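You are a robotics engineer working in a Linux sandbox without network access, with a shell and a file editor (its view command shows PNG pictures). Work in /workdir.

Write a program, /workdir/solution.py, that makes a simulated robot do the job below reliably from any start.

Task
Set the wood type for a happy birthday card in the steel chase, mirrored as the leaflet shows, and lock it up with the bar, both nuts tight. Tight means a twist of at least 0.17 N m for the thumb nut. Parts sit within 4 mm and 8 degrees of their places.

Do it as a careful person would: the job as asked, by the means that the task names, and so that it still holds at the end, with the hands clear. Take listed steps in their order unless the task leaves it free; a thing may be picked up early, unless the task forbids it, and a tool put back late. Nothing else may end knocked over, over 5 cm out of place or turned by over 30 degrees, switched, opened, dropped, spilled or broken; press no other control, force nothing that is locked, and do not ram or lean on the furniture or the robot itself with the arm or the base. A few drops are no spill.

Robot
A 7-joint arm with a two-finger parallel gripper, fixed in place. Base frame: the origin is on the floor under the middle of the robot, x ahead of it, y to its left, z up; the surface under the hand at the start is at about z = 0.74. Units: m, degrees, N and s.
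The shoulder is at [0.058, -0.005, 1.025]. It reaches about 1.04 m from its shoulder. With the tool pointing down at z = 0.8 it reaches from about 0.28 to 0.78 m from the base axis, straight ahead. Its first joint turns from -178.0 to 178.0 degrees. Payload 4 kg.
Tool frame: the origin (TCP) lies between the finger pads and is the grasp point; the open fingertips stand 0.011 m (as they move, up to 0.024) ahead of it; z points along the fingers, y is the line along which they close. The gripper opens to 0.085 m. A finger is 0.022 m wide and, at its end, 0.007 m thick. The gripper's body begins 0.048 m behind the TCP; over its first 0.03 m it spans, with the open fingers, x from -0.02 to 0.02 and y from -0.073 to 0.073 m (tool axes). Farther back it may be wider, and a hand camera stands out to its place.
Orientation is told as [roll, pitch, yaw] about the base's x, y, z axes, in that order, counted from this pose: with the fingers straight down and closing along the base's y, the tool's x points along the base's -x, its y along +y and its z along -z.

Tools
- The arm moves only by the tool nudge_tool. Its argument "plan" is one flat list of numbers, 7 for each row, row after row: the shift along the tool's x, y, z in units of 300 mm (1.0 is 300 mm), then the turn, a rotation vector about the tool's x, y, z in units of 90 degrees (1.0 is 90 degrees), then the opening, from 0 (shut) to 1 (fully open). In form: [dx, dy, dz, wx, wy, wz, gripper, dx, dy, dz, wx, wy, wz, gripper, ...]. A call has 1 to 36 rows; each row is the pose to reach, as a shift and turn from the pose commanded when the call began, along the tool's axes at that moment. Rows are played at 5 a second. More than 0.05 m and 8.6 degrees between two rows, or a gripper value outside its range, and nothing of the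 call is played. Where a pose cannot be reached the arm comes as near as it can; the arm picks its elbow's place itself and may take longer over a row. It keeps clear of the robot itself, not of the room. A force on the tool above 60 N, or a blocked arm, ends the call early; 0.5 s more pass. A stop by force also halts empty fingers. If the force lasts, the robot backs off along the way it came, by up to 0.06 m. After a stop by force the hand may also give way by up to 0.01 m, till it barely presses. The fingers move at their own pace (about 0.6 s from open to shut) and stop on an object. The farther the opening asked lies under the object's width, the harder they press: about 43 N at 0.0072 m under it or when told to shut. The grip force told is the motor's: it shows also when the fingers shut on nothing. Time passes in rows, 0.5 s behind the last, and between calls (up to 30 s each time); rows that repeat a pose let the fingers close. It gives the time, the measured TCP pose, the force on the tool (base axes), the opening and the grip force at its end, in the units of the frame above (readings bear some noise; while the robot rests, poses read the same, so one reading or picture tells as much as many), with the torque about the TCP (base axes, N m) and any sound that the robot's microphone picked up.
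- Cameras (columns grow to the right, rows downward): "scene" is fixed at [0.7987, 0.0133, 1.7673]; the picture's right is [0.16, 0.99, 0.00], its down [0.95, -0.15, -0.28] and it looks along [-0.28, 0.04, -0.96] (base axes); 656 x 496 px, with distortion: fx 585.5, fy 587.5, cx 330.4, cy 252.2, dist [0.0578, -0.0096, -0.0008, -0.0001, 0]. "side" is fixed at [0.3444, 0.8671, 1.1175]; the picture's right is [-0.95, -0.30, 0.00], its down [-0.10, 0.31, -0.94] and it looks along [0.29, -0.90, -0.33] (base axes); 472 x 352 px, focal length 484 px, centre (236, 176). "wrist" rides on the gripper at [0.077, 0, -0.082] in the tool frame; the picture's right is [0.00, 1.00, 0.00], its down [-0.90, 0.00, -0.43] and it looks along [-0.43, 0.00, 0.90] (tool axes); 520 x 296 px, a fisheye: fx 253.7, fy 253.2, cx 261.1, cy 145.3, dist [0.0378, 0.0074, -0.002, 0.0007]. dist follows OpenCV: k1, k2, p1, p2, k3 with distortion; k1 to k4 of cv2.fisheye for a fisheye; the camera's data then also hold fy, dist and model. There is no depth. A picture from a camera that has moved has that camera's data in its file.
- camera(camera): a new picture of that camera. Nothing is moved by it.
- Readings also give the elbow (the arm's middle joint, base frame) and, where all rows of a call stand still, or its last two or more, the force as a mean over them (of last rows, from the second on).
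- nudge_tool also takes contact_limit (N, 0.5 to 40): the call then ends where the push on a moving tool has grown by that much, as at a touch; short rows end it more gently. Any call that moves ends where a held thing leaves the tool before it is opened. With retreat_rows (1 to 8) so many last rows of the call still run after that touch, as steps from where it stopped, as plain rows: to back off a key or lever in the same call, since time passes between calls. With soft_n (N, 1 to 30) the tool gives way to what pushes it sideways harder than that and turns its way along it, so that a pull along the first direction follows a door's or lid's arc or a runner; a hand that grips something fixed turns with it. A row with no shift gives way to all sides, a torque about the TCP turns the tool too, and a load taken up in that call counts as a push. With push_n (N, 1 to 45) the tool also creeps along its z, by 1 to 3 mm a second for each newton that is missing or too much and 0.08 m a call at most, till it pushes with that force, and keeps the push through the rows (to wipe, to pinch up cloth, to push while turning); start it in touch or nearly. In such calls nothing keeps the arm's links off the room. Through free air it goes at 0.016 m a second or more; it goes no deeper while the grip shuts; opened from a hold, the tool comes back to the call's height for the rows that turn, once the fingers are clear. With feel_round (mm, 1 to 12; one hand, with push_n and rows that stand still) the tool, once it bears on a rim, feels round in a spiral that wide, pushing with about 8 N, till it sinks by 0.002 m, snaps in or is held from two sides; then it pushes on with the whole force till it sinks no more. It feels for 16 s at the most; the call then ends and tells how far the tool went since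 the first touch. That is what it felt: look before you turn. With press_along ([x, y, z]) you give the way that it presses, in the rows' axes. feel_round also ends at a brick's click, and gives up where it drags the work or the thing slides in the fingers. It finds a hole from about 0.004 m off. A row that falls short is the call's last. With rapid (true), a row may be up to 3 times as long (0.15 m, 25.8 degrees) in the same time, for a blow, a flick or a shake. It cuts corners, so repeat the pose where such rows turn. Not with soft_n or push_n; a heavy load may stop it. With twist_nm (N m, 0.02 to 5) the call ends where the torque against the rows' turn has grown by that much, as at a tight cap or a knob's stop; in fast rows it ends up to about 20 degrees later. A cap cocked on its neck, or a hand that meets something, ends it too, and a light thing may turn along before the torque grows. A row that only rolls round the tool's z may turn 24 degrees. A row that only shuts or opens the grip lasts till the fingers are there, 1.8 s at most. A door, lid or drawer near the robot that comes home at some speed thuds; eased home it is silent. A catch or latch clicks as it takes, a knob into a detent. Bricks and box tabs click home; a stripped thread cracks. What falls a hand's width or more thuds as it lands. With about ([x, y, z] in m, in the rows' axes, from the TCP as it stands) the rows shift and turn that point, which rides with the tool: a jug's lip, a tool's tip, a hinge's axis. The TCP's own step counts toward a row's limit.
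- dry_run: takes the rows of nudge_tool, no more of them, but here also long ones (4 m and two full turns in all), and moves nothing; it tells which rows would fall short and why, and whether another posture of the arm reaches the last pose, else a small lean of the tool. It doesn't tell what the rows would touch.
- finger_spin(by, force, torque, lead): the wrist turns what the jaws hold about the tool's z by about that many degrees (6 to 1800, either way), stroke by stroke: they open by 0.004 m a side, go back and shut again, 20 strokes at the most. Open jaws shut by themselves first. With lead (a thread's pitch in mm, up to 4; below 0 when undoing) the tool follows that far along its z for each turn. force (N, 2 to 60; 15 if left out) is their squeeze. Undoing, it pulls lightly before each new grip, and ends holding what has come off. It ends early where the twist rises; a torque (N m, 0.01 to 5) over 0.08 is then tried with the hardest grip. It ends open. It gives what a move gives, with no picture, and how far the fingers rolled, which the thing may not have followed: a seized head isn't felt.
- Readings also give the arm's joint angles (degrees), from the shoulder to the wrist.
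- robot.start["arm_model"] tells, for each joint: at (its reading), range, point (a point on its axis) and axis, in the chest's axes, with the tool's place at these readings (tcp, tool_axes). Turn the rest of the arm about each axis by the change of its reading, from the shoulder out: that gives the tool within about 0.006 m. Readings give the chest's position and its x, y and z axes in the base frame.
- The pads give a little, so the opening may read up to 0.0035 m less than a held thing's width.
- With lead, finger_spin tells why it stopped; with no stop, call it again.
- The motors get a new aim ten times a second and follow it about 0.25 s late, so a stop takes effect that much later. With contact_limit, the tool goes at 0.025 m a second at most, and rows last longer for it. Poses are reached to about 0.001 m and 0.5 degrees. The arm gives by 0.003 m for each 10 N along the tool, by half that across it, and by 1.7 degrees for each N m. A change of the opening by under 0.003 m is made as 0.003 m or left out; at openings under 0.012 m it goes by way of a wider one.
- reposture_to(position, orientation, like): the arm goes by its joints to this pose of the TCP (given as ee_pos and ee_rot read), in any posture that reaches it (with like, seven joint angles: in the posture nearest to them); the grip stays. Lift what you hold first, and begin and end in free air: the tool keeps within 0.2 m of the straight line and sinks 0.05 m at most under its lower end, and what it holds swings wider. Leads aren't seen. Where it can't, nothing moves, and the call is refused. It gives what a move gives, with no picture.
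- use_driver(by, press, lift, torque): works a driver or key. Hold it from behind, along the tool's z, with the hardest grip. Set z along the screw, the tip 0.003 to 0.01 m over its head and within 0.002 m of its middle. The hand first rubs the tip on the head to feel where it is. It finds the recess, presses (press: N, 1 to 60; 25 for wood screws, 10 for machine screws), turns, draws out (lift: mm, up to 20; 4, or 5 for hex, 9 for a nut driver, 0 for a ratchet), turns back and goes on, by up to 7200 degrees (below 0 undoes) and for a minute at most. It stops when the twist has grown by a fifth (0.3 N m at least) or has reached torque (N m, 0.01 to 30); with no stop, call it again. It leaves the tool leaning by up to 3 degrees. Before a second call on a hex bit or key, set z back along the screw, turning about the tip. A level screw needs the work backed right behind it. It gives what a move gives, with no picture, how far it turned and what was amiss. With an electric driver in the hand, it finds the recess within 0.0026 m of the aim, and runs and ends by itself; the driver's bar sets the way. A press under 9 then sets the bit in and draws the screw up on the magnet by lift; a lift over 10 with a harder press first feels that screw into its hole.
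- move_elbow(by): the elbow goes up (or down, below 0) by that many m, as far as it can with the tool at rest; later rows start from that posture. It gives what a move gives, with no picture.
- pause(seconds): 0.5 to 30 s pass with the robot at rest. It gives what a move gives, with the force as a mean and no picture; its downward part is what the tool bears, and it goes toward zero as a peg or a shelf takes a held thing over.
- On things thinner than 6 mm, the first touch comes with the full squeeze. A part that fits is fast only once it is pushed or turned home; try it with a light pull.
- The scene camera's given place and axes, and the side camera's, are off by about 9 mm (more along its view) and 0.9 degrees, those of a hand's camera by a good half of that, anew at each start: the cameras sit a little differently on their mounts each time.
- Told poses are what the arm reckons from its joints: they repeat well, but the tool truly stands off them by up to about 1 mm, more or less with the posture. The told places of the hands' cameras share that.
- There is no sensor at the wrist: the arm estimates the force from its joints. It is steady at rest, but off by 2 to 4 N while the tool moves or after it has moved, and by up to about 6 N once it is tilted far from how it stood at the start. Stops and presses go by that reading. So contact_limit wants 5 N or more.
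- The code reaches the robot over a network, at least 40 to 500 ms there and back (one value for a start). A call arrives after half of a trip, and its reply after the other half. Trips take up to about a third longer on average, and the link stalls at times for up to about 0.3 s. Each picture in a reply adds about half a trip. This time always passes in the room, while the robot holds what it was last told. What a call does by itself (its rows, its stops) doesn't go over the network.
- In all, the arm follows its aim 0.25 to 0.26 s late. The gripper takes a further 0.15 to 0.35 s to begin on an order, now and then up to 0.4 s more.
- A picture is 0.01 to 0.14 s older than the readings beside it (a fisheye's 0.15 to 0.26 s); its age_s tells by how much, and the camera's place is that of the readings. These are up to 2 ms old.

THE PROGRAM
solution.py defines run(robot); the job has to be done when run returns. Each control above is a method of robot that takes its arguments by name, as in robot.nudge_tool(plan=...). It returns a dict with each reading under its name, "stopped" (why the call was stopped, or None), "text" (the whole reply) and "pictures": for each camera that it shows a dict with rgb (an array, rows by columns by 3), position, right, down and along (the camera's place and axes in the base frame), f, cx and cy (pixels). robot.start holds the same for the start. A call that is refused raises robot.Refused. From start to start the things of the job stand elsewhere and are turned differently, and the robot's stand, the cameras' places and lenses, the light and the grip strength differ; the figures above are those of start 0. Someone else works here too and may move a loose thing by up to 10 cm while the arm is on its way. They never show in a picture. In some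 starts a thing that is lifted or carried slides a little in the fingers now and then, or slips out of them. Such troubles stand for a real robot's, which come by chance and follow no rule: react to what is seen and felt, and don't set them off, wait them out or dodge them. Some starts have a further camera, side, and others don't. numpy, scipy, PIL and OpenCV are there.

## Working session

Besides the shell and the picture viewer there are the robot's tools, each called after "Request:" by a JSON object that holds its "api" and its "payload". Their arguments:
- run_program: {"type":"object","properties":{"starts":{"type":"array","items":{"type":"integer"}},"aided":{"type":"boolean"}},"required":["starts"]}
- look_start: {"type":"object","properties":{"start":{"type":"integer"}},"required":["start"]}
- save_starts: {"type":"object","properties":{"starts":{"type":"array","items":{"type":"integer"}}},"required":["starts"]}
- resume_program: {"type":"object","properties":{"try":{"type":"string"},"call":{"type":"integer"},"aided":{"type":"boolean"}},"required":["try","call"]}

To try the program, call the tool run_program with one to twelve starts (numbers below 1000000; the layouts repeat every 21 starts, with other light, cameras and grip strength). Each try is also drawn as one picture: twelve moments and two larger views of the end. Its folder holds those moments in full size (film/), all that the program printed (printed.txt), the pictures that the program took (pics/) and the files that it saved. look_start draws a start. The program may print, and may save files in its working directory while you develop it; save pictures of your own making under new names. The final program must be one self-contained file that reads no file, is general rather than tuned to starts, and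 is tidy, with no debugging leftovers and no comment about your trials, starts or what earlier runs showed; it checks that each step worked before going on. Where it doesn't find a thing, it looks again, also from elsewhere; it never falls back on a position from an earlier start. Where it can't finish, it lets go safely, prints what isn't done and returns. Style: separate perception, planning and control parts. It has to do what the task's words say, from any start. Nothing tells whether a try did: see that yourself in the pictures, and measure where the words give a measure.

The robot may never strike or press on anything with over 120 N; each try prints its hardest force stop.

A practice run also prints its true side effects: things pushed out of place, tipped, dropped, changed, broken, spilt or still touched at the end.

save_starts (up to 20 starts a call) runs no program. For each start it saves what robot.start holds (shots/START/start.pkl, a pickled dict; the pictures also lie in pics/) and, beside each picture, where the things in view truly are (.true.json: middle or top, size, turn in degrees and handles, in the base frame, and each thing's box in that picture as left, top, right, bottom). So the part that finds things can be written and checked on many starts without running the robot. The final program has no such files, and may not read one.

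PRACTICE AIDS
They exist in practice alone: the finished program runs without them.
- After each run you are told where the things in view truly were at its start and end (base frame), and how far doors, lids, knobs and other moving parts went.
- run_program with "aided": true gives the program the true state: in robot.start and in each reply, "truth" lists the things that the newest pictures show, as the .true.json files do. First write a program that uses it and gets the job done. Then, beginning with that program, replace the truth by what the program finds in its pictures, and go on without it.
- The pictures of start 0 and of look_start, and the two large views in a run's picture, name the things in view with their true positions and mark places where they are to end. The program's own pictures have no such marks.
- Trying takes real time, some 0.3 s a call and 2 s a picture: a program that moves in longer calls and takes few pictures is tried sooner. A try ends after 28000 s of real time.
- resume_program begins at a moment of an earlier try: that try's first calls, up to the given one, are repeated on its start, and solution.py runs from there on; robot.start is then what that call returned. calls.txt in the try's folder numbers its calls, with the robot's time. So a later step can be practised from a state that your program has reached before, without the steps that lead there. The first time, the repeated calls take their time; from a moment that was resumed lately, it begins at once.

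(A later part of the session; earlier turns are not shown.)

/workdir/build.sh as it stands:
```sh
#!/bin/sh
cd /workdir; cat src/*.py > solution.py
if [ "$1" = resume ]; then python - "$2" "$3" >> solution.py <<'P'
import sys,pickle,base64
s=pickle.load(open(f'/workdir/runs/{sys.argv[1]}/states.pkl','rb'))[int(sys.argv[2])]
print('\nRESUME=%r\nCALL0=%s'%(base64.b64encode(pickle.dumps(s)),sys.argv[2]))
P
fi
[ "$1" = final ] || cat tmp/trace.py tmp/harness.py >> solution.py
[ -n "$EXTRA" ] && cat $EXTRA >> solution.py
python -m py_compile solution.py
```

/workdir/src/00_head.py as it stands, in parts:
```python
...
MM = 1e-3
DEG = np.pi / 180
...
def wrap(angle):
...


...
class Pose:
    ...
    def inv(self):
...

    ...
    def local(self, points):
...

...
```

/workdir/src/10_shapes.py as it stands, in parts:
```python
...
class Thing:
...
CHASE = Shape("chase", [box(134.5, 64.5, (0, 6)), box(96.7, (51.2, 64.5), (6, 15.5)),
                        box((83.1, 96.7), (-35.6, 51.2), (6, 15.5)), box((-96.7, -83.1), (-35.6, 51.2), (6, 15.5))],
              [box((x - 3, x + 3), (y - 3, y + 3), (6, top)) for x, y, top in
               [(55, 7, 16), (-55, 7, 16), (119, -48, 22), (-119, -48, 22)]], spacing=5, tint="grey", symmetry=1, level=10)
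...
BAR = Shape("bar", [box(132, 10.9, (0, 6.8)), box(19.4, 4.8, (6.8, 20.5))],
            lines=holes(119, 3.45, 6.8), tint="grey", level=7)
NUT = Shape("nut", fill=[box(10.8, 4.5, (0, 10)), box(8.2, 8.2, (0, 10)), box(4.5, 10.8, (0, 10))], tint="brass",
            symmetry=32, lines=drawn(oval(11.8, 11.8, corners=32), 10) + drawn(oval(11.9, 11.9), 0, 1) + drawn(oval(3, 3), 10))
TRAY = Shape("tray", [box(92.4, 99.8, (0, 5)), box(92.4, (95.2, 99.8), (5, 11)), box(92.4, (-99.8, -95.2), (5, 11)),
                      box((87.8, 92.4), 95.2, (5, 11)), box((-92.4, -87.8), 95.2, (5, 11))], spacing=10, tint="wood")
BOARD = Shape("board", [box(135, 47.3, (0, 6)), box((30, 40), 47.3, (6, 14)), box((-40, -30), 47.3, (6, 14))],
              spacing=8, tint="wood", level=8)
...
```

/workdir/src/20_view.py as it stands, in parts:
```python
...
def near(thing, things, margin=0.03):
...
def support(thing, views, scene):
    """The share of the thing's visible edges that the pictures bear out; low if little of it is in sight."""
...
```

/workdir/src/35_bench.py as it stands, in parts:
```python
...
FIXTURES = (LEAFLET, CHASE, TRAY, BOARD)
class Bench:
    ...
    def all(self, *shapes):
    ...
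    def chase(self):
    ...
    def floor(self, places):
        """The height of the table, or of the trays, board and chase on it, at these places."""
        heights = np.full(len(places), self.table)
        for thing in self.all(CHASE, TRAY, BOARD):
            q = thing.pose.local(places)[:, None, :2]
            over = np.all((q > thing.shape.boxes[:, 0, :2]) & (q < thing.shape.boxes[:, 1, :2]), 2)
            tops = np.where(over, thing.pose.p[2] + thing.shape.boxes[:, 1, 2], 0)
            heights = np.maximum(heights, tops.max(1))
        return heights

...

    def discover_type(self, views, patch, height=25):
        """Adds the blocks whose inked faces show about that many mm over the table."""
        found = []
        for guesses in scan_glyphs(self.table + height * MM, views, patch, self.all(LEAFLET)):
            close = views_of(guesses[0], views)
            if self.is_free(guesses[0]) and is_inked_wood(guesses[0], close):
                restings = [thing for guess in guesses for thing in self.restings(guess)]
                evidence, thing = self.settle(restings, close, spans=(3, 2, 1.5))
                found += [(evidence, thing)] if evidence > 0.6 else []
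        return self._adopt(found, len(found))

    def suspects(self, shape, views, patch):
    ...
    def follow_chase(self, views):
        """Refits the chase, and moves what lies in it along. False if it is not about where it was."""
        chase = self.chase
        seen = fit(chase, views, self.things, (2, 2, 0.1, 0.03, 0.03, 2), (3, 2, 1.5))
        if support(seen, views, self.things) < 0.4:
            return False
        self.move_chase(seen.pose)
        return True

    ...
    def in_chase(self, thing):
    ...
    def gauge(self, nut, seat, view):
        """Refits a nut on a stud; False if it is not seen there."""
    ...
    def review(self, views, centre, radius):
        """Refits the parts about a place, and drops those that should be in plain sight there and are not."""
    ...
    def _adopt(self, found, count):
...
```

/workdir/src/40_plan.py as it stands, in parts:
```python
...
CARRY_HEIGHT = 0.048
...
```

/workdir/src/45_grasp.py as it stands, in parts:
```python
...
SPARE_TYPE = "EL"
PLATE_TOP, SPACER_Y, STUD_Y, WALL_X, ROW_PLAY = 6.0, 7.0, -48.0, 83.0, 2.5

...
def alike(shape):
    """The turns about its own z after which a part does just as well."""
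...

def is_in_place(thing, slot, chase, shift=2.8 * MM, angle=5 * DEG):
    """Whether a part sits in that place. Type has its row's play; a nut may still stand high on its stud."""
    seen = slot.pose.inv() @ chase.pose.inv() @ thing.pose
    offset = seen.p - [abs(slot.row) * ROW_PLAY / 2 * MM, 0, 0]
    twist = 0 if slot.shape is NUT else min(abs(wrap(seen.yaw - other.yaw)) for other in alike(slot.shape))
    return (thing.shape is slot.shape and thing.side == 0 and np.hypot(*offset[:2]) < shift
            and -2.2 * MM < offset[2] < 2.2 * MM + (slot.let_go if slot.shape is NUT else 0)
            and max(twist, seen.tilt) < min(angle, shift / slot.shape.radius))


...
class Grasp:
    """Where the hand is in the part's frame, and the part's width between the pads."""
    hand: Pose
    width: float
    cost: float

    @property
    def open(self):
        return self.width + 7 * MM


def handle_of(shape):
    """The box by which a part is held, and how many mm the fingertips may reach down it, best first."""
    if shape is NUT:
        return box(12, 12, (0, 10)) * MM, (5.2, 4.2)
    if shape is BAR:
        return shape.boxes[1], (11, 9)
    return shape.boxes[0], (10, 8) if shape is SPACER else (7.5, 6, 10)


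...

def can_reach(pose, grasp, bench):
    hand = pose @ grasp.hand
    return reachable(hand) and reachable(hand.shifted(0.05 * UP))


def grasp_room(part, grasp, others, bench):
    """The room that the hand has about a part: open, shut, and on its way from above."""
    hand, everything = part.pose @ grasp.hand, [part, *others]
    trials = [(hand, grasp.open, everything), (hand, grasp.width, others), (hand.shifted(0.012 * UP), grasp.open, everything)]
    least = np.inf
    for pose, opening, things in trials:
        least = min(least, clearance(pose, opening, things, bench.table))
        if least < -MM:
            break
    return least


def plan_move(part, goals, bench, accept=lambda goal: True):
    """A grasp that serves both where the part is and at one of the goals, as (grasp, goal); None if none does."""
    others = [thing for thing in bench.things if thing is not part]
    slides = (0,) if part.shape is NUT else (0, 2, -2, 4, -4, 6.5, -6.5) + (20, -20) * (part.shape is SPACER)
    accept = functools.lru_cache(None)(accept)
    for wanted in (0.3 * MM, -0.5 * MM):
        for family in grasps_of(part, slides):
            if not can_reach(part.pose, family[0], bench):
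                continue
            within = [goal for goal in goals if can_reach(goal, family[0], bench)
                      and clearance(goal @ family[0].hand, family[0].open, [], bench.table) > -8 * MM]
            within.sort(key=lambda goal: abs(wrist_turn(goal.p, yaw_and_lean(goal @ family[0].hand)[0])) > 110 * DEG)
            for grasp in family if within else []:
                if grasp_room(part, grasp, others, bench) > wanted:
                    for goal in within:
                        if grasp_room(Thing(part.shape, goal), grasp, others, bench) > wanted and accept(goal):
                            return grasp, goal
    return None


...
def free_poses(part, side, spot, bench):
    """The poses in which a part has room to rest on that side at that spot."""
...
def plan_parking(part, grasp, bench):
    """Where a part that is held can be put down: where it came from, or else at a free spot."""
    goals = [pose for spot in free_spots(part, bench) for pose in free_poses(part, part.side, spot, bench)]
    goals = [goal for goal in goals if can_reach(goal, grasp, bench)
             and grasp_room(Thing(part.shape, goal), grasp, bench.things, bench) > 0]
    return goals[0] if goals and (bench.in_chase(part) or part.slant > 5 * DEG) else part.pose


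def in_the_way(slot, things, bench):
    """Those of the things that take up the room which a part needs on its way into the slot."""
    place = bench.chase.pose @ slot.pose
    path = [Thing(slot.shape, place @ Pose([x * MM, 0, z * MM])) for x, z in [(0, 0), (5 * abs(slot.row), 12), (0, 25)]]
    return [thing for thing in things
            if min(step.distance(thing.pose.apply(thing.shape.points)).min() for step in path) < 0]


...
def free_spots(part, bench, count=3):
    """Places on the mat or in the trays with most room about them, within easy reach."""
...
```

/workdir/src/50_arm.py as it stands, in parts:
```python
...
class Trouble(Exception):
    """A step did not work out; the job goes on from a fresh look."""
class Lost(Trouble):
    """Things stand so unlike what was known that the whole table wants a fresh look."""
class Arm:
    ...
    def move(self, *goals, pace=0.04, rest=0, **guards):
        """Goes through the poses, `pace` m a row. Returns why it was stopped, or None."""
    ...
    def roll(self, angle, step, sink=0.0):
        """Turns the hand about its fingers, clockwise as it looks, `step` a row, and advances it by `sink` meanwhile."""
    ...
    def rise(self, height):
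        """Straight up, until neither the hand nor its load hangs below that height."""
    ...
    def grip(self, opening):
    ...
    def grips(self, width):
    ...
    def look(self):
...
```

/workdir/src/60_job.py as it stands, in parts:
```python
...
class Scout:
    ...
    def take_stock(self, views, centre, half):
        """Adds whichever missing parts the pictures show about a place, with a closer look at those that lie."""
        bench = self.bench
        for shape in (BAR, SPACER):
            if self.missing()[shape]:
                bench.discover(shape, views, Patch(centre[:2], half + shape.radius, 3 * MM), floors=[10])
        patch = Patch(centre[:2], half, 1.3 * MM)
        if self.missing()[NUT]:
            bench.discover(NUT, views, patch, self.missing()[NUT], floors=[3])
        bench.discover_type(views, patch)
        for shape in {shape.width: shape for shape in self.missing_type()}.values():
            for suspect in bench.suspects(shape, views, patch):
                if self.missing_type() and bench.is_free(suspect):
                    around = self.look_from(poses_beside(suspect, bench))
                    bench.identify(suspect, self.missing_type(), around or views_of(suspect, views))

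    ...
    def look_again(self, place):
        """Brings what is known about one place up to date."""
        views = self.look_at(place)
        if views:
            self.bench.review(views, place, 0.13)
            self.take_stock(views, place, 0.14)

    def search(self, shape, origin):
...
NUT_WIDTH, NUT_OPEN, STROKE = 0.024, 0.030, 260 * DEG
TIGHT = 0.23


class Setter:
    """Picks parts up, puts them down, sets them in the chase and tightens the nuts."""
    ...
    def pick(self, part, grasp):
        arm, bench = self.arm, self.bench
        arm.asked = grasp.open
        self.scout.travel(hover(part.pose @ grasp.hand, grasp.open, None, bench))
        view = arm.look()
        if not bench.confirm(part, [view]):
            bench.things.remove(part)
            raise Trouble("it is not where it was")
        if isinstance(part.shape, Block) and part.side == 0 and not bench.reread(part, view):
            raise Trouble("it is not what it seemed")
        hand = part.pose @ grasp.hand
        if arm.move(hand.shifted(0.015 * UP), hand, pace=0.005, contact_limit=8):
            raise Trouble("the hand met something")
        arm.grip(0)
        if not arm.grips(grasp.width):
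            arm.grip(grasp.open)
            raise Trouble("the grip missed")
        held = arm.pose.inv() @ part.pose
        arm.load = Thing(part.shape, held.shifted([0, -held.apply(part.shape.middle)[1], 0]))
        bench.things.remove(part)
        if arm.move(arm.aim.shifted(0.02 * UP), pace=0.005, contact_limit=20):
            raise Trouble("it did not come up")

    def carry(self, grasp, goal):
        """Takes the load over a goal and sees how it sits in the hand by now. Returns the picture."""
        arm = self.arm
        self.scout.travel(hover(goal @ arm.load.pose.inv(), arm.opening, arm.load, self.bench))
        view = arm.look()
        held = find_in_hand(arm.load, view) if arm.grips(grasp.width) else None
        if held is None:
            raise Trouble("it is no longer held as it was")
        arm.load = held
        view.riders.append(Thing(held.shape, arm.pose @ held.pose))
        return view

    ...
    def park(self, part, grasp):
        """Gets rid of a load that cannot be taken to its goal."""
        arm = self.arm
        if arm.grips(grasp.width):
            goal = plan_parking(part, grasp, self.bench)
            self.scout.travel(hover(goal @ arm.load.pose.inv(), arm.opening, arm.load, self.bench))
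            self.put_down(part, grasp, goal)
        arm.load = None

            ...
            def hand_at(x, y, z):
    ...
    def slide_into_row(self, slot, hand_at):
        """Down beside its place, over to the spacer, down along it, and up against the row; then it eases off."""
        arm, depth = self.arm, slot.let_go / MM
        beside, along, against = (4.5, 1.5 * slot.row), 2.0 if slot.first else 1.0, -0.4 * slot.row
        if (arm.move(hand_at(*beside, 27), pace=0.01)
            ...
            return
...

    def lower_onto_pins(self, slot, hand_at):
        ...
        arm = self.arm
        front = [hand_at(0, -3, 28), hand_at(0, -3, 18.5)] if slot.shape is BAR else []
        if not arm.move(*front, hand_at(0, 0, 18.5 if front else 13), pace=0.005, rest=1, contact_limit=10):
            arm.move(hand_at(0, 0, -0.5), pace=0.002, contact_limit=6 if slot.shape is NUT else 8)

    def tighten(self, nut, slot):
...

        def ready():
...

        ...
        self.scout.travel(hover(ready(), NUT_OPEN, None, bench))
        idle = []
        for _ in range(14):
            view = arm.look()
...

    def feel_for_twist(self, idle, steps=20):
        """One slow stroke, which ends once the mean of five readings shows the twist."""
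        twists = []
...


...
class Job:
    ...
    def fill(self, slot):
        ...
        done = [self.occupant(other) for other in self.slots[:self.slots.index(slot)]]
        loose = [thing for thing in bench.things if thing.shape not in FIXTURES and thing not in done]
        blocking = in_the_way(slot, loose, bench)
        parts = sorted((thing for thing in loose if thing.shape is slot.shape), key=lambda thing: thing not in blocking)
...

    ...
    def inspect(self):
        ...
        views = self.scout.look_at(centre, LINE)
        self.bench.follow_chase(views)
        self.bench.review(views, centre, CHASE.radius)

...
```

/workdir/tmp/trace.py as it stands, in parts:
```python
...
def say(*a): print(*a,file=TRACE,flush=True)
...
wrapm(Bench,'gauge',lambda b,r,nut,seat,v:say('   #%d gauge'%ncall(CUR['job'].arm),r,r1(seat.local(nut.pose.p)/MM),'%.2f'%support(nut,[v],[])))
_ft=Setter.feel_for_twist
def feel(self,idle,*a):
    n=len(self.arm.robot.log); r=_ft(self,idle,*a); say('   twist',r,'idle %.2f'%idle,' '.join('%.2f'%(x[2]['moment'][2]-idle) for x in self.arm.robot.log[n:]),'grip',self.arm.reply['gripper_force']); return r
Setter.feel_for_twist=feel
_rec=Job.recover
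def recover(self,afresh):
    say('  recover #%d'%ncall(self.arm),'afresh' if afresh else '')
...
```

```bash
cd /workdir && cat runs/023_start11/trace.txt
```

```text
a 4: open 0.09 shut 0.01 rolled 0.18 rest 0.14 opened 0.05 rest 0.05 | held 0.09  24.3 23.9
a 4: open 0.05 shut 0.08 rolled 0.26 rest 0.16 opened 0.05 rest 0.05 | held 0.11  23.9 24.3
a 4: open 0.05 shut 0.07 rolled 0.26 rest 0.16 opened -0.01 rest 0.00 | held 0.16  24.3 24.7
a 4: open 0.00 shut 0.03 rolled 0.18 rest 0.11 opened 0.03 rest 0.03 | held 0.08  24.7 24.7
a 4: open 0.03 shut 0.06 rolled 0.12 rest 0.10 opened 0.03 rest 0.03 | held 0.07  24.7 24.7
a 4: open 0.03 shut 0.01 rolled 0.08 rest 0.05 opened -0.05 rest -0.05 | held 0.10  24.7 24.7
a 4: open -0.05 shut -0.13 rolled 0.01 rest -0.02 opened 0.00 rest 0.01 | held -0.03  24.7 24.7
a 4: open 0.01 shut 0.02 rolled 0.02 rest 0.00 opened -0.04 rest -0.04 | held 0.04  24.7 24.3
a 7: open -0.04 shut -0.06 rolled 0.20 rest 0.05 opened -0.02 rest 0.00 | held 0.05  24.3 24.3
a 7: open 0.00 shut 0.09 rolled 0.14 rest 0.08 opened 0.00 rest 0.00 | held 0.08  24.3 24.7
a 7: open 0.00 shut 0.09 rolled 0.06 rest -0.02 opened 0.01 rest 0.00 | held -0.02  24.7 24.7
a 7: open 0.00 shut 0.08 rolled -0.03 rest -0.13 opened -0.06 rest -0.06 | held -0.07  24.7 24.3
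a 7: open -0.06 shut -0.18 rolled 0.02 rest -0.01 opened -0.16 rest -0.16 | held 0.15  24.3 24.3
a 7: open -0.16 shut -0.10 rolled 0.12 rest 0.02 opened -0.07 rest -0.07 | held 0.09  24.3 24.7
a 7: open -0.07 shut -0.07 rolled 0.07 rest 0.04 opened -0.03 rest -0.03 | held 0.07  24.7 24.7
a 7: open -0.03 shut -0.07 rolled 0.08 rest 0.05 opened 0.02 rest 0.01 | held 0.04  24.7 24.7
a 11: open 0.01 shut 0.02 rolled 0.17 rest 0.14 opened -0.03 rest -0.03 | held 0.17  24.7 24.3
a 11: open -0.03 shut 0.05 rolled 0.20 rest 0.16 opened 0.06 rest 0.07 | held 0.09  24.3 24.7
a 11: open 0.07 shut 0.06 rolled 0.08 rest 0.06 opened 0.06 rest 0.06 | held 0.00  24.7 24.3
a 11: open 0.06 shut 0.07 rolled 0.27 rest 0.17 opened -0.04 rest -0.04 | held 0.21  24.3 24.3
a 11: open -0.04 shut -0.07 rolled 0.05 rest -0.02 opened -0.06 rest -0.07 | held 0.05  24.7 24.7
a 11: open -0.07 shut -0.10 rolled 0.00 rest 0.03 opened -0.01 rest -0.01 | held 0.04  24.7 24.3
a 11: open -0.01 shut 0.00 rolled 0.22 rest 0.16 opened -0.01 rest 0.00 | held 0.16  24.3 24.7
a 11: open 0.00 shut 0.06 rolled 0.15 rest 0.12 opened 0.05 rest 0.05 | held 0.07  24.7 24.7
a 17: open 0.05 shut 0.03 rolled 0.22 rest 0.20 opened 0.06 rest 0.05 | held 0.15  24.7 24.7
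a 17: open 0.05 shut 0.08 rolled 0.05 rest 0.10 opened 0.04 rest 0.04 | held 0.06  24.7 24.3
a 17: open 0.04 shut 0.00 rolled 0.17 rest 0.14 opened 0.09 rest 0.09 | held 0.05  24.3 24.7
a 17: open 0.09 shut 0.13 rolled 0.04 rest 0.10 opened 0.03 rest 0.04 | held 0.06  24.7 24.3
a 17: open 0.04 shut 0.07 rolled 0.15 rest 0.16 opened 0.08 rest 0.08 | held 0.08  24.3 24.7
a 17: open 0.08 shut 0.10 rolled 0.37 rest 0.25 opened 0.14 rest 0.14 | held 0.11  24.7 24.3
a 23: open 0.14 shut 0.12 rolled 0.13 rest 0.11 opened 0.04 rest 0.04 | held 0.07  24.3 24.3
a 23: open 0.04 shut 0.05 rolled 0.22 rest 0.09 opened 0.12 rest 0.13 | held -0.04  24.3 24.7
a 23: open 0.13 shut 0.11 rolled 0.31 rest 0.29 opened 0.15 rest 0.14 | held 0.15  24.7 24.7
a 23: open 0.14 shut 0.12 rolled 0.22 rest 0.13 opened 0.08 rest 0.08 | held 0.05  24.7 24.7
```

```bash
cd /workdir && grep -h 'TROUBLE' runs/021_*/trace.txt | grep -v 'in the way' | cut -c1-120; python - <<'E'
def sub(p,a,b):
    s=open(p).read(); assert a in s,(p,a); open(p,'w').write(s.replace(a,b,1))
G='src/45_grasp.py'; J='src/60_job.py'; B='src/35_bench.py'
sub(G,'''def is_in_place(thing, slot, chase, shift=2.8 * MM, angle=5 * DEG):
    """Whether a part sits in that place. Type has its row's play; a nut may still stand high on its stud."""
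    seen = slot.pose.inv() @ chase.pose.inv() @ thing.pose
    offset = seen.p - [abs(slot.row) * ROW_PLAY / 2 * MM, 0, 0]
    twist = 0 if slot.shape is NUT else min(abs(wrap(seen.yaw - other.yaw)) for other in alike(slot.shape))
    return (thing.shape is slot.shape and thing.side == 0 and np.hypot(*offset[:2]) < shift
            and -2.2 * MM < offset[2] < 2.2 * MM + (slot.let_go if slot.shape is NUT else 0)
            and max(twist, seen.tilt) < min(angle, shift / slot.shape.radius))
''','''def is_in_place(thing, slot, chase):
    """Whether a part sits in that place. A nut may still stand high on its stud, and type a little aside:
    the next block and the bar push it home, and a full forme leaves it no room to be off."""
    seen = slot.pose.inv() @ chase.pose.inv() @ thing.pose
    x, y, z = seen.p / MM
    twist = min(abs(wrap(seen.yaw - other.yaw)) for other in alike(slot.shape)) / DEG
    if thing.shape is not slot.shape or thing.side != 0:
        return False
    if slot.shape is NUT:
        return np.hypot(x, y) < 2.8 and -2.5 < z < 9 and seen.tilt < 8 * DEG
    if slot.row:
        return -3 < x < ROW_GAP - 1 and abs(y) < 4.5 and abs(z) < 2.2 and twist < 10 and seen.tilt < 6 * DEG
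    return np.hypot(x, y) < 2.8 and abs(z) < 2.2 and max(twist, seen.tilt / DEG) < 2
''')
sub(G,'PLATE_TOP, SPACER_Y, STUD_Y, WALL_X, ROW_PLAY = 6.0, 7.0, -48.0, 83.0, 2.5','PLATE_TOP, SPACER_Y, STUD_Y, WALL_X, ROW_GAP = 6.0, 7.0, -48.0, 83.0, 8.0')
sub(G,'(7.5, 6, 10)','(7.5, 6, 10, 3.8)')
sub(G,'''    """Where a part that is held can be put down: where it came from, or else at a free spot."""
    goals = [pose for spot in free_spots(part, bench) for pose in free_poses(part, part.side, spot, bench)]
    goals = [goal for goal in goals if can_reach(goal, grasp, bench)
             and grasp_room(Thing(part.shape, goal), grasp, bench.things, bench) > 0]
    return goals[0] if goals and (bench.in_chase(part) or part.slant > 5 * DEG) else part.pose
''','''    """Where a part that is held can be put down: at a free spot, upright if it can be, or else where it came from."""
    goals = (pose for side in range(len(part.shape.rests)) for spot in free_spots(part, bench)
             for pose in free_poses(part, side, spot, bench))
    return next((goal for goal in goals if serves(grasp, Thing(part.shape, goal), bench, 0)), part.pose)


def serves(grasp, part, bench, wanted):
    """Whether the hand can bring a part to where it is given, holding it so."""
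    return can_reach(part.pose, grasp) and grasp_room(part, grasp, bench.things, bench) > wanted
''')
s=open(G).read()
s=s.replace('def can_reach(pose, grasp, bench):','def can_reach(pose, grasp):').replace('can_reach(part.pose, family[0], bench)','can_reach(part.pose, family[0])').replace('can_reach(goal, family[0], bench)','can_reach(goal, family[0])')
s=s.replace('''    width: float
    cost: float
''','''    width: float
    cost: float = 0.0
''').replace('''        if least < -MM:
            break''','''        if least < -3 * MM:
            break''').replace('[(0, 0), (5 * abs(slot.row), 12), (0, 25)]','[(0, 0), (ROW_GAP * abs(slot.row), 12), (0, 25)]')
open(G,'w').write(s)

sub(J,'''        arm.load = held
        view.riders''','''        arm.load, grasp.hand = held, held.pose.inv()
        if not serves(grasp, Thing(held.shape, goal), self.bench, -2.5 * MM):
            raise Trouble("it has slid too far in the fingers")
        view.riders''')
sub(J,'''        arm.grip(grasp.open)
        arm.load, part.pose = None, pose''','''        arm.grip(max(grasp.open, arm.opening + 5 * MM))
        arm.load, part.pose = None, pose''')
sub(J,'''        if arm.grips(grasp.width):
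            goal = plan_parking''','''        arm.grip(0)
        if arm.opening > 5 * MM:
            goal = plan_parking''')
sub(J,'(4.5, 1.5 * slot.row)','(ROW_GAP, 1.5 * slot.row)')
sub(J,'''        front = [hand_at(0, -3, 28), hand_at(0, -3, 18.5)] if slot.shape is BAR else []
        if not arm.move(*front, hand_at(0, 0, 18.5 if front else 13), pace=0.005, rest=1, contact_limit=10):''',
'''        way = [(-6.5, 28), (-6.5, 18.4), (0.7, 18.4), (0, 18.4)] if slot.shape is BAR else [(0, 13)]
        if not arm.move(*(hand_at(0, y, z) for y, z in way), pace=0.004, rest=1, contact_limit=10):''')
s=open(J).read()
a=s.index('        idle = []\n'); b=s.index('# ====',s.index('def feel_for_twist'))
s=s[:a]+'''        felt = 0
        for stroke in range(MOST_STROKES):
            view = arm.look()
            bench.follow_chase([view])
            seat = bench.chase.pose @ slot.pose
            if not bench.gauge(nut, seat, view):
                raise Trouble("it is not seen on its stud")
            if arm.move(ready(), pace=0.005, contact_limit=8):
                raise Trouble("the hand met something")
            if seat.local(nut.pose.p)[2] > (1.2 if stroke < 10 else 2.5) * MM:
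                self.take_nut()
                arm.roll(STROKE, 14 * DEG, MM)
                turned = STROKE
            else:
                felt, turned = self.feel_for_twist(felt)
            arm.grip(NUT_OPEN)
            if felt >= TIMES_FELT:
                arm.rise(bench.table + CARRY_HEIGHT)
                return
            arm.roll(-turned, 20 * DEG)
        raise Trouble("it does not get tight")

    def take_nut(self):
        self.arm.grip(0)
        if not self.arm.grips(NUT_WIDTH):
            self.arm.grip(NUT_OPEN)
            raise Trouble("the grip missed")

    def feel_for_twist(self, felt, steps=32):
        """One slow stroke, which counts on how often the nut has stood the twist; tells that and how far it went.

        The arm's reading drifts as it moves, so a twist is measured by how much it drops when the fingers open.
        """
        arm = self.arm
        idle = arm.twist
        self.take_nut()
        for step in range(1, steps + 1):
            arm.roll(STROKE / steps, 10 * DEG, 0.7 * MM / steps)
            held = arm.twist
            if held - idle > 0.15:
                arm.grip(NUT_OPEN)
                idle = arm.twist
                felt += held - idle > TIGHT
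                if felt >= TIMES_FELT:
                    break
                self.take_nut()
        return felt, STROKE * step / steps


'''+s[b:]
s=s.replace('TIGHT = 0.23\n','MOST_STROKES = 18\nTIGHT, TIMES_FELT = 0.195, 3\n')
s=s.replace('''        loose = [thing for thing in bench.things if thing.shape not in FIXTURES and thing not in done]
''','''        for other, thing in zip(self.slots, done):
            if slot.row and other.row == slot.row:
                thing.pose = bench.chase.pose @ other.pose  # where this block is about to push it
        loose = [thing for thing in bench.things if thing.shape not in FIXTURES and thing not in done]
''')
s=s.replace('bench.discover_type(views, patch)','bench.discover_type(views, patch, self.stock)')
s=s.replace('''        if views:
            self.bench.review(views, place, 0.13)''','''        if views:
            if np.linalg.norm((place - self.bench.chase.pose.p)[:2]) < 0.13 and not self.bench.follow_chase(views):
                raise Lost("the chase has moved")
            self.bench.review(views, place, 0.13)''')
s=s.replace('''        self.bench.follow_chase(views)
        self.bench.review(views, centre''','''        if not self.bench.follow_chase(views):
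            raise Lost("the chase has moved")
        self.bench.review(views, centre''')
open(J,'w').write(s)
sub(B,'''    def discover_type(self, views, patch, height=25):
        """Adds the blocks whose inked faces show about that many mm over the table."""''','''    def discover_type(self, views, patch, stock, height=25):
        """Adds the blocks whose inked faces show about that many mm over the table; beyond the stock only plain ones."""''')
sub(B,'''        return self._adopt(found, len(found))
''','''        for evidence, thing in sorted(found, key=lambda entry: -entry[0]):
            if evidence > 0.75 or len(self.all(thing.shape)) < stock[thing.shape]:
                self._adopt([(evidence, thing)], 1)
''')
sub(B,'''        if support(seen, views, self.things) < 0.4:''','''        if support(seen, views, near(chase, self.things)) < 0.4:''')
sub(B,'''        """The height of the table, or of the trays, board and chase on it, at these places."""
        heights = np.full(len(places), self.table)
        for thing in self.all(CHASE, TRAY, BOARD):''','''        """The height of the table, or of the trays, board, chase and bar on it, at these places."""
        heights = np.full(len(places), self.table)
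        for thing in self.all(CHASE, TRAY, BOARD, BAR):''')
s=open('tmp/trace.py').read()
a=s.index('_ft=Setter'); b=s.index('_rec=Job')
s=s[:a]+'''_ft=Setter.feel_for_twist
def feel(self,*a):
    n=len(self.arm.robot.log); r=_ft(self,*a); L=self.arm.robot.log[n:]
    say('   twist felt',r[0],'turned %.0f'%(r[1]/DEG),'drops',' '.join('%.2f'%(p[2]['moment'][2]-x[2]['moment'][2]) for p,x in zip(L,L[1:]) if x[1]['plan'][-1]>0),'grip',L[0][2]['gripper_force']); return r
Setter.feel_for_twist=feel
'''+s[b:]
open('tmp/trace.py','w').write(s)
E
./build.sh
```

```text
  !! TROUBLE #87 stopped in row 7: the held thing left the tool; the commanded pose is now the measured one
  !! TROUBLE #223 it does not sit in its place
  !! TROUBLE #230 the hand has no room to take it
  !! TROUBLE #237 the hand has no room to take it
  !! TROUBLE #184 it left the fingers
  !! TROUBLE #229 out of reach
  !! TROUBLE #242 it is not where it was
  !! TROUBLE #450 it is not on its stud
  !! TROUBLE #399 it is not on its stud
  !! TROUBLE #415 it is not what it seemed
  !! TROUBLE #424 it is not on its stud
```

Request:
{"api": "run_program", "payload": {"starts": [21,23,26,71,72,74,54,81], "aided": true}}

```text
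start 21: the program ran to its end; ended at 974 s after 624 calls; force stops 0; side effects: none; picture: runs/024_start21/film.png
truly, at the start (base frame, m): type chase middle [0.574, 0.042, 0.751], turned -90.0 degrees; daisy block middle [0.65, 0.377, 0.757], turned -87.0 degrees; letter h block middle [0.59, 0.273, 0.757], turned -89.0 degrees; letter a block middle [0.65, 0.325, 0.757], turned -92.0 degrees; letter p block middle [0.579, 0.389, 0.757], turned 142.0 degrees; letter p block middle [0.641, -0.285, 0.757], turned -97.0 degrees; letter y block middle [0.65, 0.273, 0.757], turned -90.0 degrees; daisy block middle [0.648, -0.181, 0.757], turned -94.0 degrees; letter b block middle [0.581, -0.28, 0.757], turned -96.0 degrees; letter i block middle [0.728, 0.275, 0.757], turned 169.0 degrees; letter r block middle [0.588, -0.163, 0.757], turned -151.0 degrees; letter t block middle [0.71, 0.325, 0.757], turned -93.0 degrees; letter h block middle [0.644, -0.233, 0.757], turned -92.0 degrees; letter d block middle [0.59, 0.325, 0.757], turned -91.0 degrees; letter a block middle [0.716, -0.293, 0.757], turned -19.0 degrees; letter y block middle [0.744, -0.117, 0.752], turned -106.0 degrees
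truly, at the end (base frame, m): type chase middle [0.573, 0.042, 0.751], turned -90.0 degrees; daisy block middle [0.606, 0.111, 0.758], turned 90.0 degrees; letter h block middle [0.607, 0.001, 0.758], turned -90.0 degrees; letter a block middle [0.607, 0.022, 0.758], turned -90.0 degrees; letter p block middle [0.607, 0.044, 0.758], turned -90.0 degrees; letter p block middle [0.607, 0.065, 0.758], turned -90.0 degrees; letter y block middle [0.606, 0.087, 0.758], turned -90.0 degrees; daisy block middle [0.607, -0.024, 0.758], turned 90.0 degrees; letter b block middle [0.554, -0.028, 0.758], turned -90.0 degrees; letter i block middle [0.554, -0.011, 0.758], turned 90.0 degrees; letter r block middle [0.554, 0.007, 0.758], turned -90.0 degrees; letter t block middle [0.554, 0.028, 0.758], turned -90.0 degrees; letter h block middle [0.554, 0.05, 0.758], turned -90.0 degrees; letter d block middle [0.554, 0.071, 0.758], turned -90.0 degrees; letter a block middle [0.554, 0.093, 0.758], turned -90.0 degrees; letter y block middle [0.554, 0.114, 0.758], turned -90.0 degrees
#188 A in the bottom row trouble: stopped in row 1: the held thing left the tool; the commande
#210 A in the bottom row trouble: it does not sit in its place
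#446 the right nut trouble: stopped in row 7: the held thing left the tool; the commande
The type is set and locked up, and both nuts are tight.

start 23: the program ran to its end; ended at 1006 s after 598 calls; force stops 0; side effects: none; picture: runs/024_start23/film.png
truly, at the start (base frame, m): type chase middle [0.529, -0.02, 0.751], turned -94.0 degrees; daisy block middle [0.6, 0.327, 0.757], turned -87.0 degrees; letter h block middle [0.54, 0.223, 0.757], turned -89.0 degrees; letter a block middle [0.6, 0.275, 0.757], turned -92.0 degrees; letter p block middle [0.54, 0.327, 0.757], turned -93.0 degrees; letter p block middle [0.599, -0.305, 0.757], turned -18.0 degrees; letter y block middle [0.6, 0.223, 0.757], turned -90.0 degrees; daisy block middle [0.6, -0.223, 0.757], turned -90.0 degrees; letter b block middle [0.534, -0.335, 0.757], turned 6.0 degrees; letter i block middle [0.66, 0.223, 0.757], turned -91.0 degrees; letter r block middle [0.543, -0.207, 0.757], turned -92.0 degrees; letter t block middle [0.675, 0.26, 0.757], turned -106.0 degrees; letter h block middle [0.65, -0.338, 0.757], turned -38.0 degrees; letter d block middle [0.54, 0.275, 0.757], turned -91.0 degrees; letter a block middle [0.523, -0.277, 0.757], turned 90.0 degrees; letter y block middle [0.712, -0.173, 0.752], turned 76.0 degrees
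truly, at the end (base frame, m): type chase middle [0.529, -0.02, 0.751], turned -94.0 degrees; daisy block middle [0.567, 0.047, 0.758], turned 86.0 degrees; letter h block middle [0.56, -0.064, 0.758], turned -94.0 degrees; letter a block middle [0.561, -0.042, 0.758], turned -94.0 degrees; letter p block middle [0.563, -0.021, 0.758], turned -94.0 degrees; letter p block middle [0.564, 0.0, 0.758], turned -94.0 degrees; letter y block middle [0.515, 0.053, 0.758], turned -94.0 degrees; daisy block middle [0.558, -0.089, 0.758], turned 86.0 degrees; letter b block middle [0.505, -0.09, 0.758], turned -95.0 degrees; letter i block middle [0.506, -0.071, 0.758], turned -94.0 degrees; letter r block middle [0.507, -0.054, 0.758], turned -94.0 degrees; letter t block middle [0.509, -0.033, 0.758], turned -94.0 degrees; letter h block middle [0.511, -0.011, 0.758], turned -94.0 degrees; letter d block middle [0.512, 0.01, 0.758], turned -94.0 degrees; letter a block middle [0.513, 0.032, 0.758], turned -94.0 degrees; letter y block middle [0.565, 0.022, 0.758], turned -94.0 degrees
#441 the right nut trouble: it does not go down
The type is set and locked up, and both nuts are tight.

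start 26: the program ran to its end; ended at 855 s after 527 calls; force stops 0; side effects: none; picture: runs/024_start26/film.png
truly, at the start (base frame, m): type chase middle [0.585, 0.16, 0.751], turned -103.0 degrees; daisy block middle [0.65, 0.477, 0.757], turned -87.0 degrees; letter h block middle [0.59, 0.373, 0.757], turned -89.0 degrees; letter a block middle [0.65, 0.425, 0.757], turned -92.0 degrees; letter p block middle [0.59, 0.477, 0.757], turned -93.0 degrees; letter p block middle [0.641, -0.206, 0.757], turned -91.0 degrees; letter y block middle [0.642, 0.36, 0.757], turned -122.0 degrees; daisy block middle [0.638, -0.102, 0.757], turned -88.0 degrees; letter b block middle [0.715, -0.212, 0.757], turned -112.0 degrees; letter i block middle [0.721, 0.359, 0.757], turned 99.0 degrees; letter r block middle [0.594, -0.225, 0.757], turned 176.0 degrees; letter t block middle [0.71, 0.425, 0.757], turned -93.0 degrees; letter h block middle [0.651, -0.152, 0.757], turned -174.0 degrees; letter d block middle [0.574, 0.425, 0.757], turned -142.0 degrees; letter a block middle [0.589, -0.145, 0.757], turned 108.0 degrees; letter y block middle [0.698, -0.101, 0.757], turned -89.0 degrees
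truly, at the end (base frame, m): type chase middle [0.583, 0.16, 0.751], turned -103.0 degrees; daisy block middle [0.632, 0.219, 0.758], turned -103.0 degrees; letter h block middle [0.606, 0.111, 0.758], turned -103.0 degrees; letter a block middle [0.611, 0.132, 0.758], turned -103.0 degrees; letter p block middle [0.621, 0.174, 0.758], turned -103.0 degrees; letter p block middle [0.616, 0.153, 0.758], turned -103.0 degrees; letter y block middle [0.581, 0.234, 0.758], turned -103.0 degrees; daisy block middle [0.601, 0.087, 0.758], turned 77.0 degrees; letter b block middle [0.549, 0.095, 0.758], turned -102.0 degrees; letter i block middle [0.553, 0.113, 0.758], turned 77.0 degrees; letter r block middle [0.557, 0.129, 0.758], turned -103.0 degrees; letter t block middle [0.562, 0.15, 0.758], turned -103.0 degrees; letter h block middle [0.567, 0.171, 0.758], turned 77.0 degrees; letter d block middle [0.571, 0.192, 0.758], turned -103.0 degrees; letter a block middle [0.576, 0.213, 0.758], turned -103.0 degrees; letter y block middle [0.626, 0.195, 0.758], turned -103.0 degrees
#82 Y in the top row trouble: it is not where it was
The type is set and locked up, and both nuts are tight.

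start 71: the program ran to its end; ended at 1069 s after 717 calls; force stops 0; side effects: none; picture: runs/024_start71/film.png
truly, at the start (base frame, m): type chase middle [0.542, 0.014, 0.751], turned -82.0 degrees; daisy block middle [0.65, 0.327, 0.757], turned -87.0 degrees; letter h block middle [0.59, 0.223, 0.757], turned -89.0 degrees; letter a block middle [0.65, 0.275, 0.757], turned -92.0 degrees; letter p block middle [0.59, 0.327, 0.757], turned -93.0 degrees; letter p block middle [0.649, -0.334, 0.757], turned -91.0 degrees; letter y block middle [0.65, 0.223, 0.757], turned -90.0 degrees; daisy block middle [0.63, -0.215, 0.757], turned -3.0 degrees; letter b block middle [0.59, -0.322, 0.757], turned -78.0 degrees; letter i block middle [0.71, 0.223, 0.757], turned -91.0 degrees; letter r block middle [0.586, -0.231, 0.757], turned -87.0 degrees; letter t block middle [0.71, 0.275, 0.757], turned -93.0 degrees; letter h block middle [0.647, -0.282, 0.757], turned -86.0 degrees; letter d block middle [0.59, 0.275, 0.757], turned -91.0 degrees; letter a block middle [0.587, -0.283, 0.757], turned -85.0 degrees; letter y block middle [0.709, -0.237, 0.757], turned 111.0 degrees
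truly, at the end (base frame, m): type chase middle [0.542, 0.014, 0.751], turned -82.0 degrees; daisy block middle [0.566, 0.087, 0.758], turned 98.0 degrees; letter h block middle [0.581, -0.023, 0.758], turned -82.0 degrees; letter a block middle [0.578, -0.002, 0.758], turned -82.0 degrees; letter p block middle [0.575, 0.02, 0.758], turned -82.0 degrees; letter p block middle [0.572, 0.041, 0.758], turned -82.0 degrees; letter y block middle [0.513, 0.083, 0.758], turned -82.0 degrees; daisy block middle [0.585, -0.049, 0.758], turned -82.0 degrees; letter b block middle [0.533, -0.059, 0.758], turned -82.0 degrees; letter i block middle [0.53, -0.041, 0.758], turned -82.0 degrees; letter r block middle [0.528, -0.024, 0.758], turned -82.0 degrees; letter t block middle [0.525, -0.002, 0.758], turned -82.0 degrees; letter h block middle [0.522, 0.019, 0.758], turned -82.0 degrees; letter d block middle [0.519, 0.04, 0.758], turned -82.0 degrees; letter a block middle [0.516, 0.062, 0.758], turned -82.0 degrees; letter y block middle [0.57, 0.062, 0.758], turned -82.0 degrees
#238 T in the bottom row trouble: it does not sit in its place
#256 staged *
#559 the right nut trouble: stopped in row 14: the held thing left the tool; the command
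The type is set and locked up, and both nuts are tight.

start 72: the program ran to its end; ended at 6346 s after 3301 calls; force stops 0; side effects: tee tub was pushed out of place; picture: runs/024_start72/film.png
truly, at the start (base frame, m): type chase middle [0.517, -0.03, 0.751], turned -42.0 degrees; daisy block middle [0.65, 0.277, 0.757], turned -87.0 degrees; letter h block middle [0.59, 0.173, 0.757], turned -89.0 degrees; letter a block middle [0.65, 0.225, 0.757], turned -92.0 degrees; letter p block middle [0.59, 0.277, 0.757], turned -93.0 degrees; letter p block middle [0.715, -0.38, 0.757], turned -46.0 degrees; letter y block middle [0.65, 0.173, 0.757], turned -90.0 degrees; daisy block middle [0.648, -0.297, 0.757], turned -79.0 degrees; letter b block middle [0.64, -0.42, 0.757], turned 110.0 degrees; letter i block middle [0.774, 0.176, 0.746], turned 178.0 degrees; letter r block middle [0.589, -0.309, 0.757], turned -78.0 degrees; letter t block middle [0.71, 0.225, 0.757], turned -93.0 degrees; letter h block middle [0.659, -0.348, 0.757], turned -77.0 degrees; letter d block middle [0.59, 0.225, 0.757], turned -91.0 degrees; letter a block middle [0.6, -0.36, 0.757], turned -76.0 degrees; letter y block middle [0.707, -0.285, 0.757], turned -80.0 degrees
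truly, at the end (base frame, m): type chase middle [0.517, -0.03, 0.751], turned -42.0 degrees; daisy block middle [0.59, -0.051, 0.758], turned 138.0 degrees; letter h block middle [0.571, -0.033, 0.758], turned -42.0 degrees; letter a block middle [0.555, -0.019, 0.758], turned -42.0 degrees; letter p block middle [0.539, -0.004, 0.758], turned -42.0 degrees; letter p block middle [0.523, 0.01, 0.758], turned -42.0 degrees; letter y block middle [0.452, 0.004, 0.758], turned -43.0 degrees; daisy block middle [0.489, 0.041, 0.758], turned 138.0 degrees; letter b block middle [0.64, -0.42, 0.757], turned 110.0 degrees; letter i block middle [0.774, 0.176, 0.746], turned 178.0 degrees; letter r block middle [0.59, -0.309, 0.757], turned -78.0 degrees; letter t block middle [0.708, 0.216, 0.757], turned -94.0 degrees; letter h block middle [0.659, -0.348, 0.757], turned -77.0 degrees; letter d block middle [0.588, 0.219, 0.757], turned -92.0 degrees; letter a block middle [0.618, -0.333, 0.756], turned -138.0 degrees; letter y block middle [0.507, 0.025, 0.758], turned -42.0 degrees
#140 A in the top row trouble: stopped in row 4: the held thing left the tool; the commande
#495 A in the bottom row trouble: it is not to be found
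#860 A in the bottom row trouble: it is not to be found
#1245 A in the bottom row trouble: it is not to be found
#1718 A in the bottom row trouble: it is not to be found
#2123 A in the bottom row trouble: it is not to be found
#2538 A in the bottom row trouble: it is not to be found
#2923 A in the bottom row trouble: it is not to be found
#3298 A in the bottom row trouble: it is not to be found
Stopped (it is not to be found). Not done: A in the bottom row, D in the bottom row, H in the bottom row, T in the bottom row, R in the bottom row, I in the bottom row, B in the bottom row, the bar, the left nut, the right nut.

start 74: the program ran to its end; ended at 2258 s after 1098 calls; force stops 0; side effects: none; picture: runs/024_start74/film.png
truly, at the start (base frame, m): type chase middle [0.524, 0.145, 0.751], turned 10.0 degrees; daisy block middle [0.65, 0.427, 0.757], turned -87.0 degrees; letter h block middle [0.59, 0.323, 0.757], turned -89.0 degrees; letter a block middle [0.65, 0.375, 0.757], turned -92.0 degrees; letter p block middle [0.59, 0.427, 0.757], turned -93.0 degrees; letter p block middle [0.716, -0.235, 0.757], turned -109.0 degrees; letter y block middle [0.538, 0.278, 0.752], turned -156.0 degrees; daisy block middle [0.65, -0.123, 0.757], turned -90.0 degrees; letter b block middle [0.575, -0.224, 0.757], turned -107.0 degrees; letter i block middle [0.642, 0.254, 0.746], turned -146.0 degrees; letter r block middle [0.573, -0.15, 0.757], turned -16.0 degrees; letter t block middle [0.71, 0.375, 0.757], turned -93.0 degrees; letter h block middle [0.623, -0.17, 0.757], turned -136.0 degrees; letter d block middle [0.729, 0.326, 0.757], turned 160.0 degrees; letter a block middle [0.628, -0.062, 0.752], turned -86.0 degrees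; letter y block middle [0.728, -0.111, 0.757], turned -155.0 degrees
truly, at the end (base frame, m): type chase middle [0.524, 0.145, 0.751], turned 10.0 degrees; daisy block middle [0.45, 0.166, 0.758], turned -170.0 degrees; letter h block middle [0.559, 0.185, 0.758], turned 10.0 degrees; letter a block middle [0.538, 0.182, 0.758], turned 10.0 degrees; letter p block middle [0.496, 0.174, 0.758], turned 10.0 degrees; letter p block middle [0.517, 0.178, 0.758], turned 10.0 degrees; letter y block middle [0.456, 0.114, 0.758], turned 10.0 degrees; daisy block middle [0.584, 0.19, 0.758], turned 10.0 degrees; letter b block middle [0.596, 0.139, 0.758], turned 10.0 degrees; letter i block middle [0.579, 0.136, 0.758], turned -170.0 degrees; letter r block middle [0.562, 0.133, 0.758], turned 10.0 degrees; letter t block middle [0.541, 0.129, 0.758], turned 10.0 degrees; letter h block middle [0.52, 0.125, 0.758], turned 10.0 degrees; letter d block middle [0.499, 0.122, 0.758], turned 10.0 degrees; letter a block middle [0.477, 0.118, 0.758], turned 10.0 degrees; letter y block middle [0.475, 0.17, 0.758], turned 10.0 degrees
#338 I in the bottom row trouble: it is not where it was
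#379 I in the bottom row trouble: it is not where it was
#548 P in the top row trouble: something is in the way
#555 P in the top row trouble: something is in the way
#562 P in the top row trouble: something is in the way
#639 staged I
#673 P in the top row trouble: something is in the way
#680 P in the top row trouble: something is in the way
#687 P in the top row trouble: something is in the way
#1088 P in the top row trouble: something is in the way
#1095 P in the top row trouble: something is in the way
Stopped (something is in the way). Not done: P in the top row.

start 54: the program ran to its end; ended at 1270 s after 932 calls; force stops 0; side effects: none; picture: runs/024_start54/film.png
truly, at the start (base frame, m): type chase middle [0.536, 0.008, 0.751], turned -90.0 degrees; daisy block middle [0.6, 0.327, 0.757], turned -87.0 degrees; letter h block middle [0.54, 0.223, 0.757], turned -89.0 degrees; letter a block middle [0.6, 0.275, 0.757], turned -92.0 degrees; letter p block middle [0.54, 0.327, 0.757], turned -93.0 degrees; letter p block middle [0.6, -0.327, 0.757], turned -93.0 degrees; letter y block middle [0.6, 0.223, 0.757], turned -90.0 degrees; daisy block middle [0.6, -0.223, 0.757], turned -90.0 degrees; letter b block middle [0.54, -0.327, 0.757], turned -92.0 degrees; letter i block middle [0.671, 0.226, 0.757], turned -24.0 degrees; letter r block middle [0.54, -0.223, 0.757], turned -89.0 degrees; letter t block middle [0.67, 0.276, 0.757], turned -103.0 degrees; letter h block middle [0.6, -0.275, 0.757], turned -88.0 degrees; letter d block middle [0.54, 0.275, 0.757], turned -91.0 degrees; letter a block middle [0.54, -0.275, 0.757], turned -87.0 degrees; letter y block middle [0.67, -0.208, 0.757], turned -31.0 degrees
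truly, at the end (base frame, m): type chase middle [0.536, 0.008, 0.751], turned -90.0 degrees; daisy block middle [0.57, 0.077, 0.758], turned 90.0 degrees; letter h block middle [0.569, -0.034, 0.758], turned -90.0 degrees; letter a block middle [0.569, -0.013, 0.758], turned -90.0 degrees; letter p block middle [0.57, 0.009, 0.758], turned -90.0 degrees; letter p block middle [0.57, 0.03, 0.758], turned -90.0 degrees; letter y block middle [0.517, 0.08, 0.758], turned -90.0 degrees; daisy block middle [0.569, -0.06, 0.758], turned 90.0 degrees; letter b block middle [0.516, -0.063, 0.758], turned -90.0 degrees; letter i block middle [0.516, -0.045, 0.758], turned -90.0 degrees; letter r block middle [0.517, -0.027, 0.758], turned -90.0 degrees; letter t block middle [0.516, -0.006, 0.758], turned -90.0 degrees; letter h block middle [0.517, 0.016, 0.758], turned -90.0 degrees; letter d block middle [0.517, 0.037, 0.758], turned -90.0 degrees; letter a block middle [0.517, 0.059, 0.758], turned -90.0 degrees; letter y block middle [0.57, 0.052, 0.758], turned -90.0 degrees
The type is set and locked up, and both nuts are tight.

start 81: the program ran to its end; ended at 1410 s after 906 calls; force stops 0; side effects: none; picture: runs/024_start81/film.png
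truly, at the start (base frame, m): type chase middle [0.708, -0.056, 0.751], turned 82.0 degrees; daisy block middle [0.65, -0.377, 0.757], turned 93.0 degrees; letter h block middle [0.71, -0.273, 0.757], turned 91.0 degrees; letter a block middle [0.65, -0.325, 0.757], turned 88.0 degrees; letter p block middle [0.71, -0.377, 0.757], turned 87.0 degrees; letter p block middle [0.632, 0.278, 0.757], turned 95.0 degrees; letter y block middle [0.65, -0.273, 0.757], turned 90.0 degrees; daisy block middle [0.647, 0.175, 0.757], turned 98.0 degrees; letter b block middle [0.691, 0.286, 0.757], turned 96.0 degrees; letter i block middle [0.59, -0.273, 0.757], turned 89.0 degrees; letter r block middle [0.652, 0.214, 0.757], turned -79.0 degrees; letter t block middle [0.59, -0.325, 0.757], turned 87.0 degrees; letter h block middle [0.555, 0.272, 0.757], turned -143.0 degrees; letter d block middle [0.71, -0.325, 0.757], turned 89.0 degrees; letter a block middle [0.699, 0.235, 0.757], turned 101.0 degrees; letter y block middle [0.571, 0.152, 0.757], turned -7.0 degrees
truly, at the end (base frame, m): type chase middle [0.707, -0.057, 0.751], turned 82.0 degrees; daisy block middle [0.664, -0.12, 0.758], turned -98.0 degrees; letter h block middle [0.68, -0.01, 0.758], turned -98.0 degrees; letter a block middle [0.718, -0.109, 0.758], turned 82.0 degrees; letter p block middle [0.671, -0.074, 0.758], turned 82.0 degrees; letter p block middle [0.674, -0.053, 0.758], turned 82.0 degrees; letter y block middle [0.667, -0.095, 0.758], turned 82.0 degrees; daisy block middle [0.683, 0.015, 0.758], turned 82.0 degrees; letter b block middle [0.736, 0.01, 0.758], turned 82.0 degrees; letter i block middle [0.733, -0.007, 0.758], turned -98.0 degrees; letter r block middle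 [0.731, -0.024, 0.758], turned 82.0 degrees; letter t block middle [0.728, -0.046, 0.758], turned 82.0 degrees; letter h block middle [0.725, -0.067, 0.758], turned -98.0 degrees; letter d block middle [0.722, -0.088, 0.758], turned 82.0 degrees; letter a block middle [0.677, -0.031, 0.758], turned 82.0 degrees; letter y block middle [0.715, -0.131, 0.758], turned 82.0 degrees
#171 Y in the bottom row trouble: stopped in row 4: the held thing left the tool; the commande
#319 the left nut trouble: stopped in row 19: the held thing left the tool; the command
#327 the spacer trouble: something is in the way
#334 the spacer trouble: something is in the way
#341 the spacer trouble: something is in the way
The type is set and locked up, and both nuts are tight.
```

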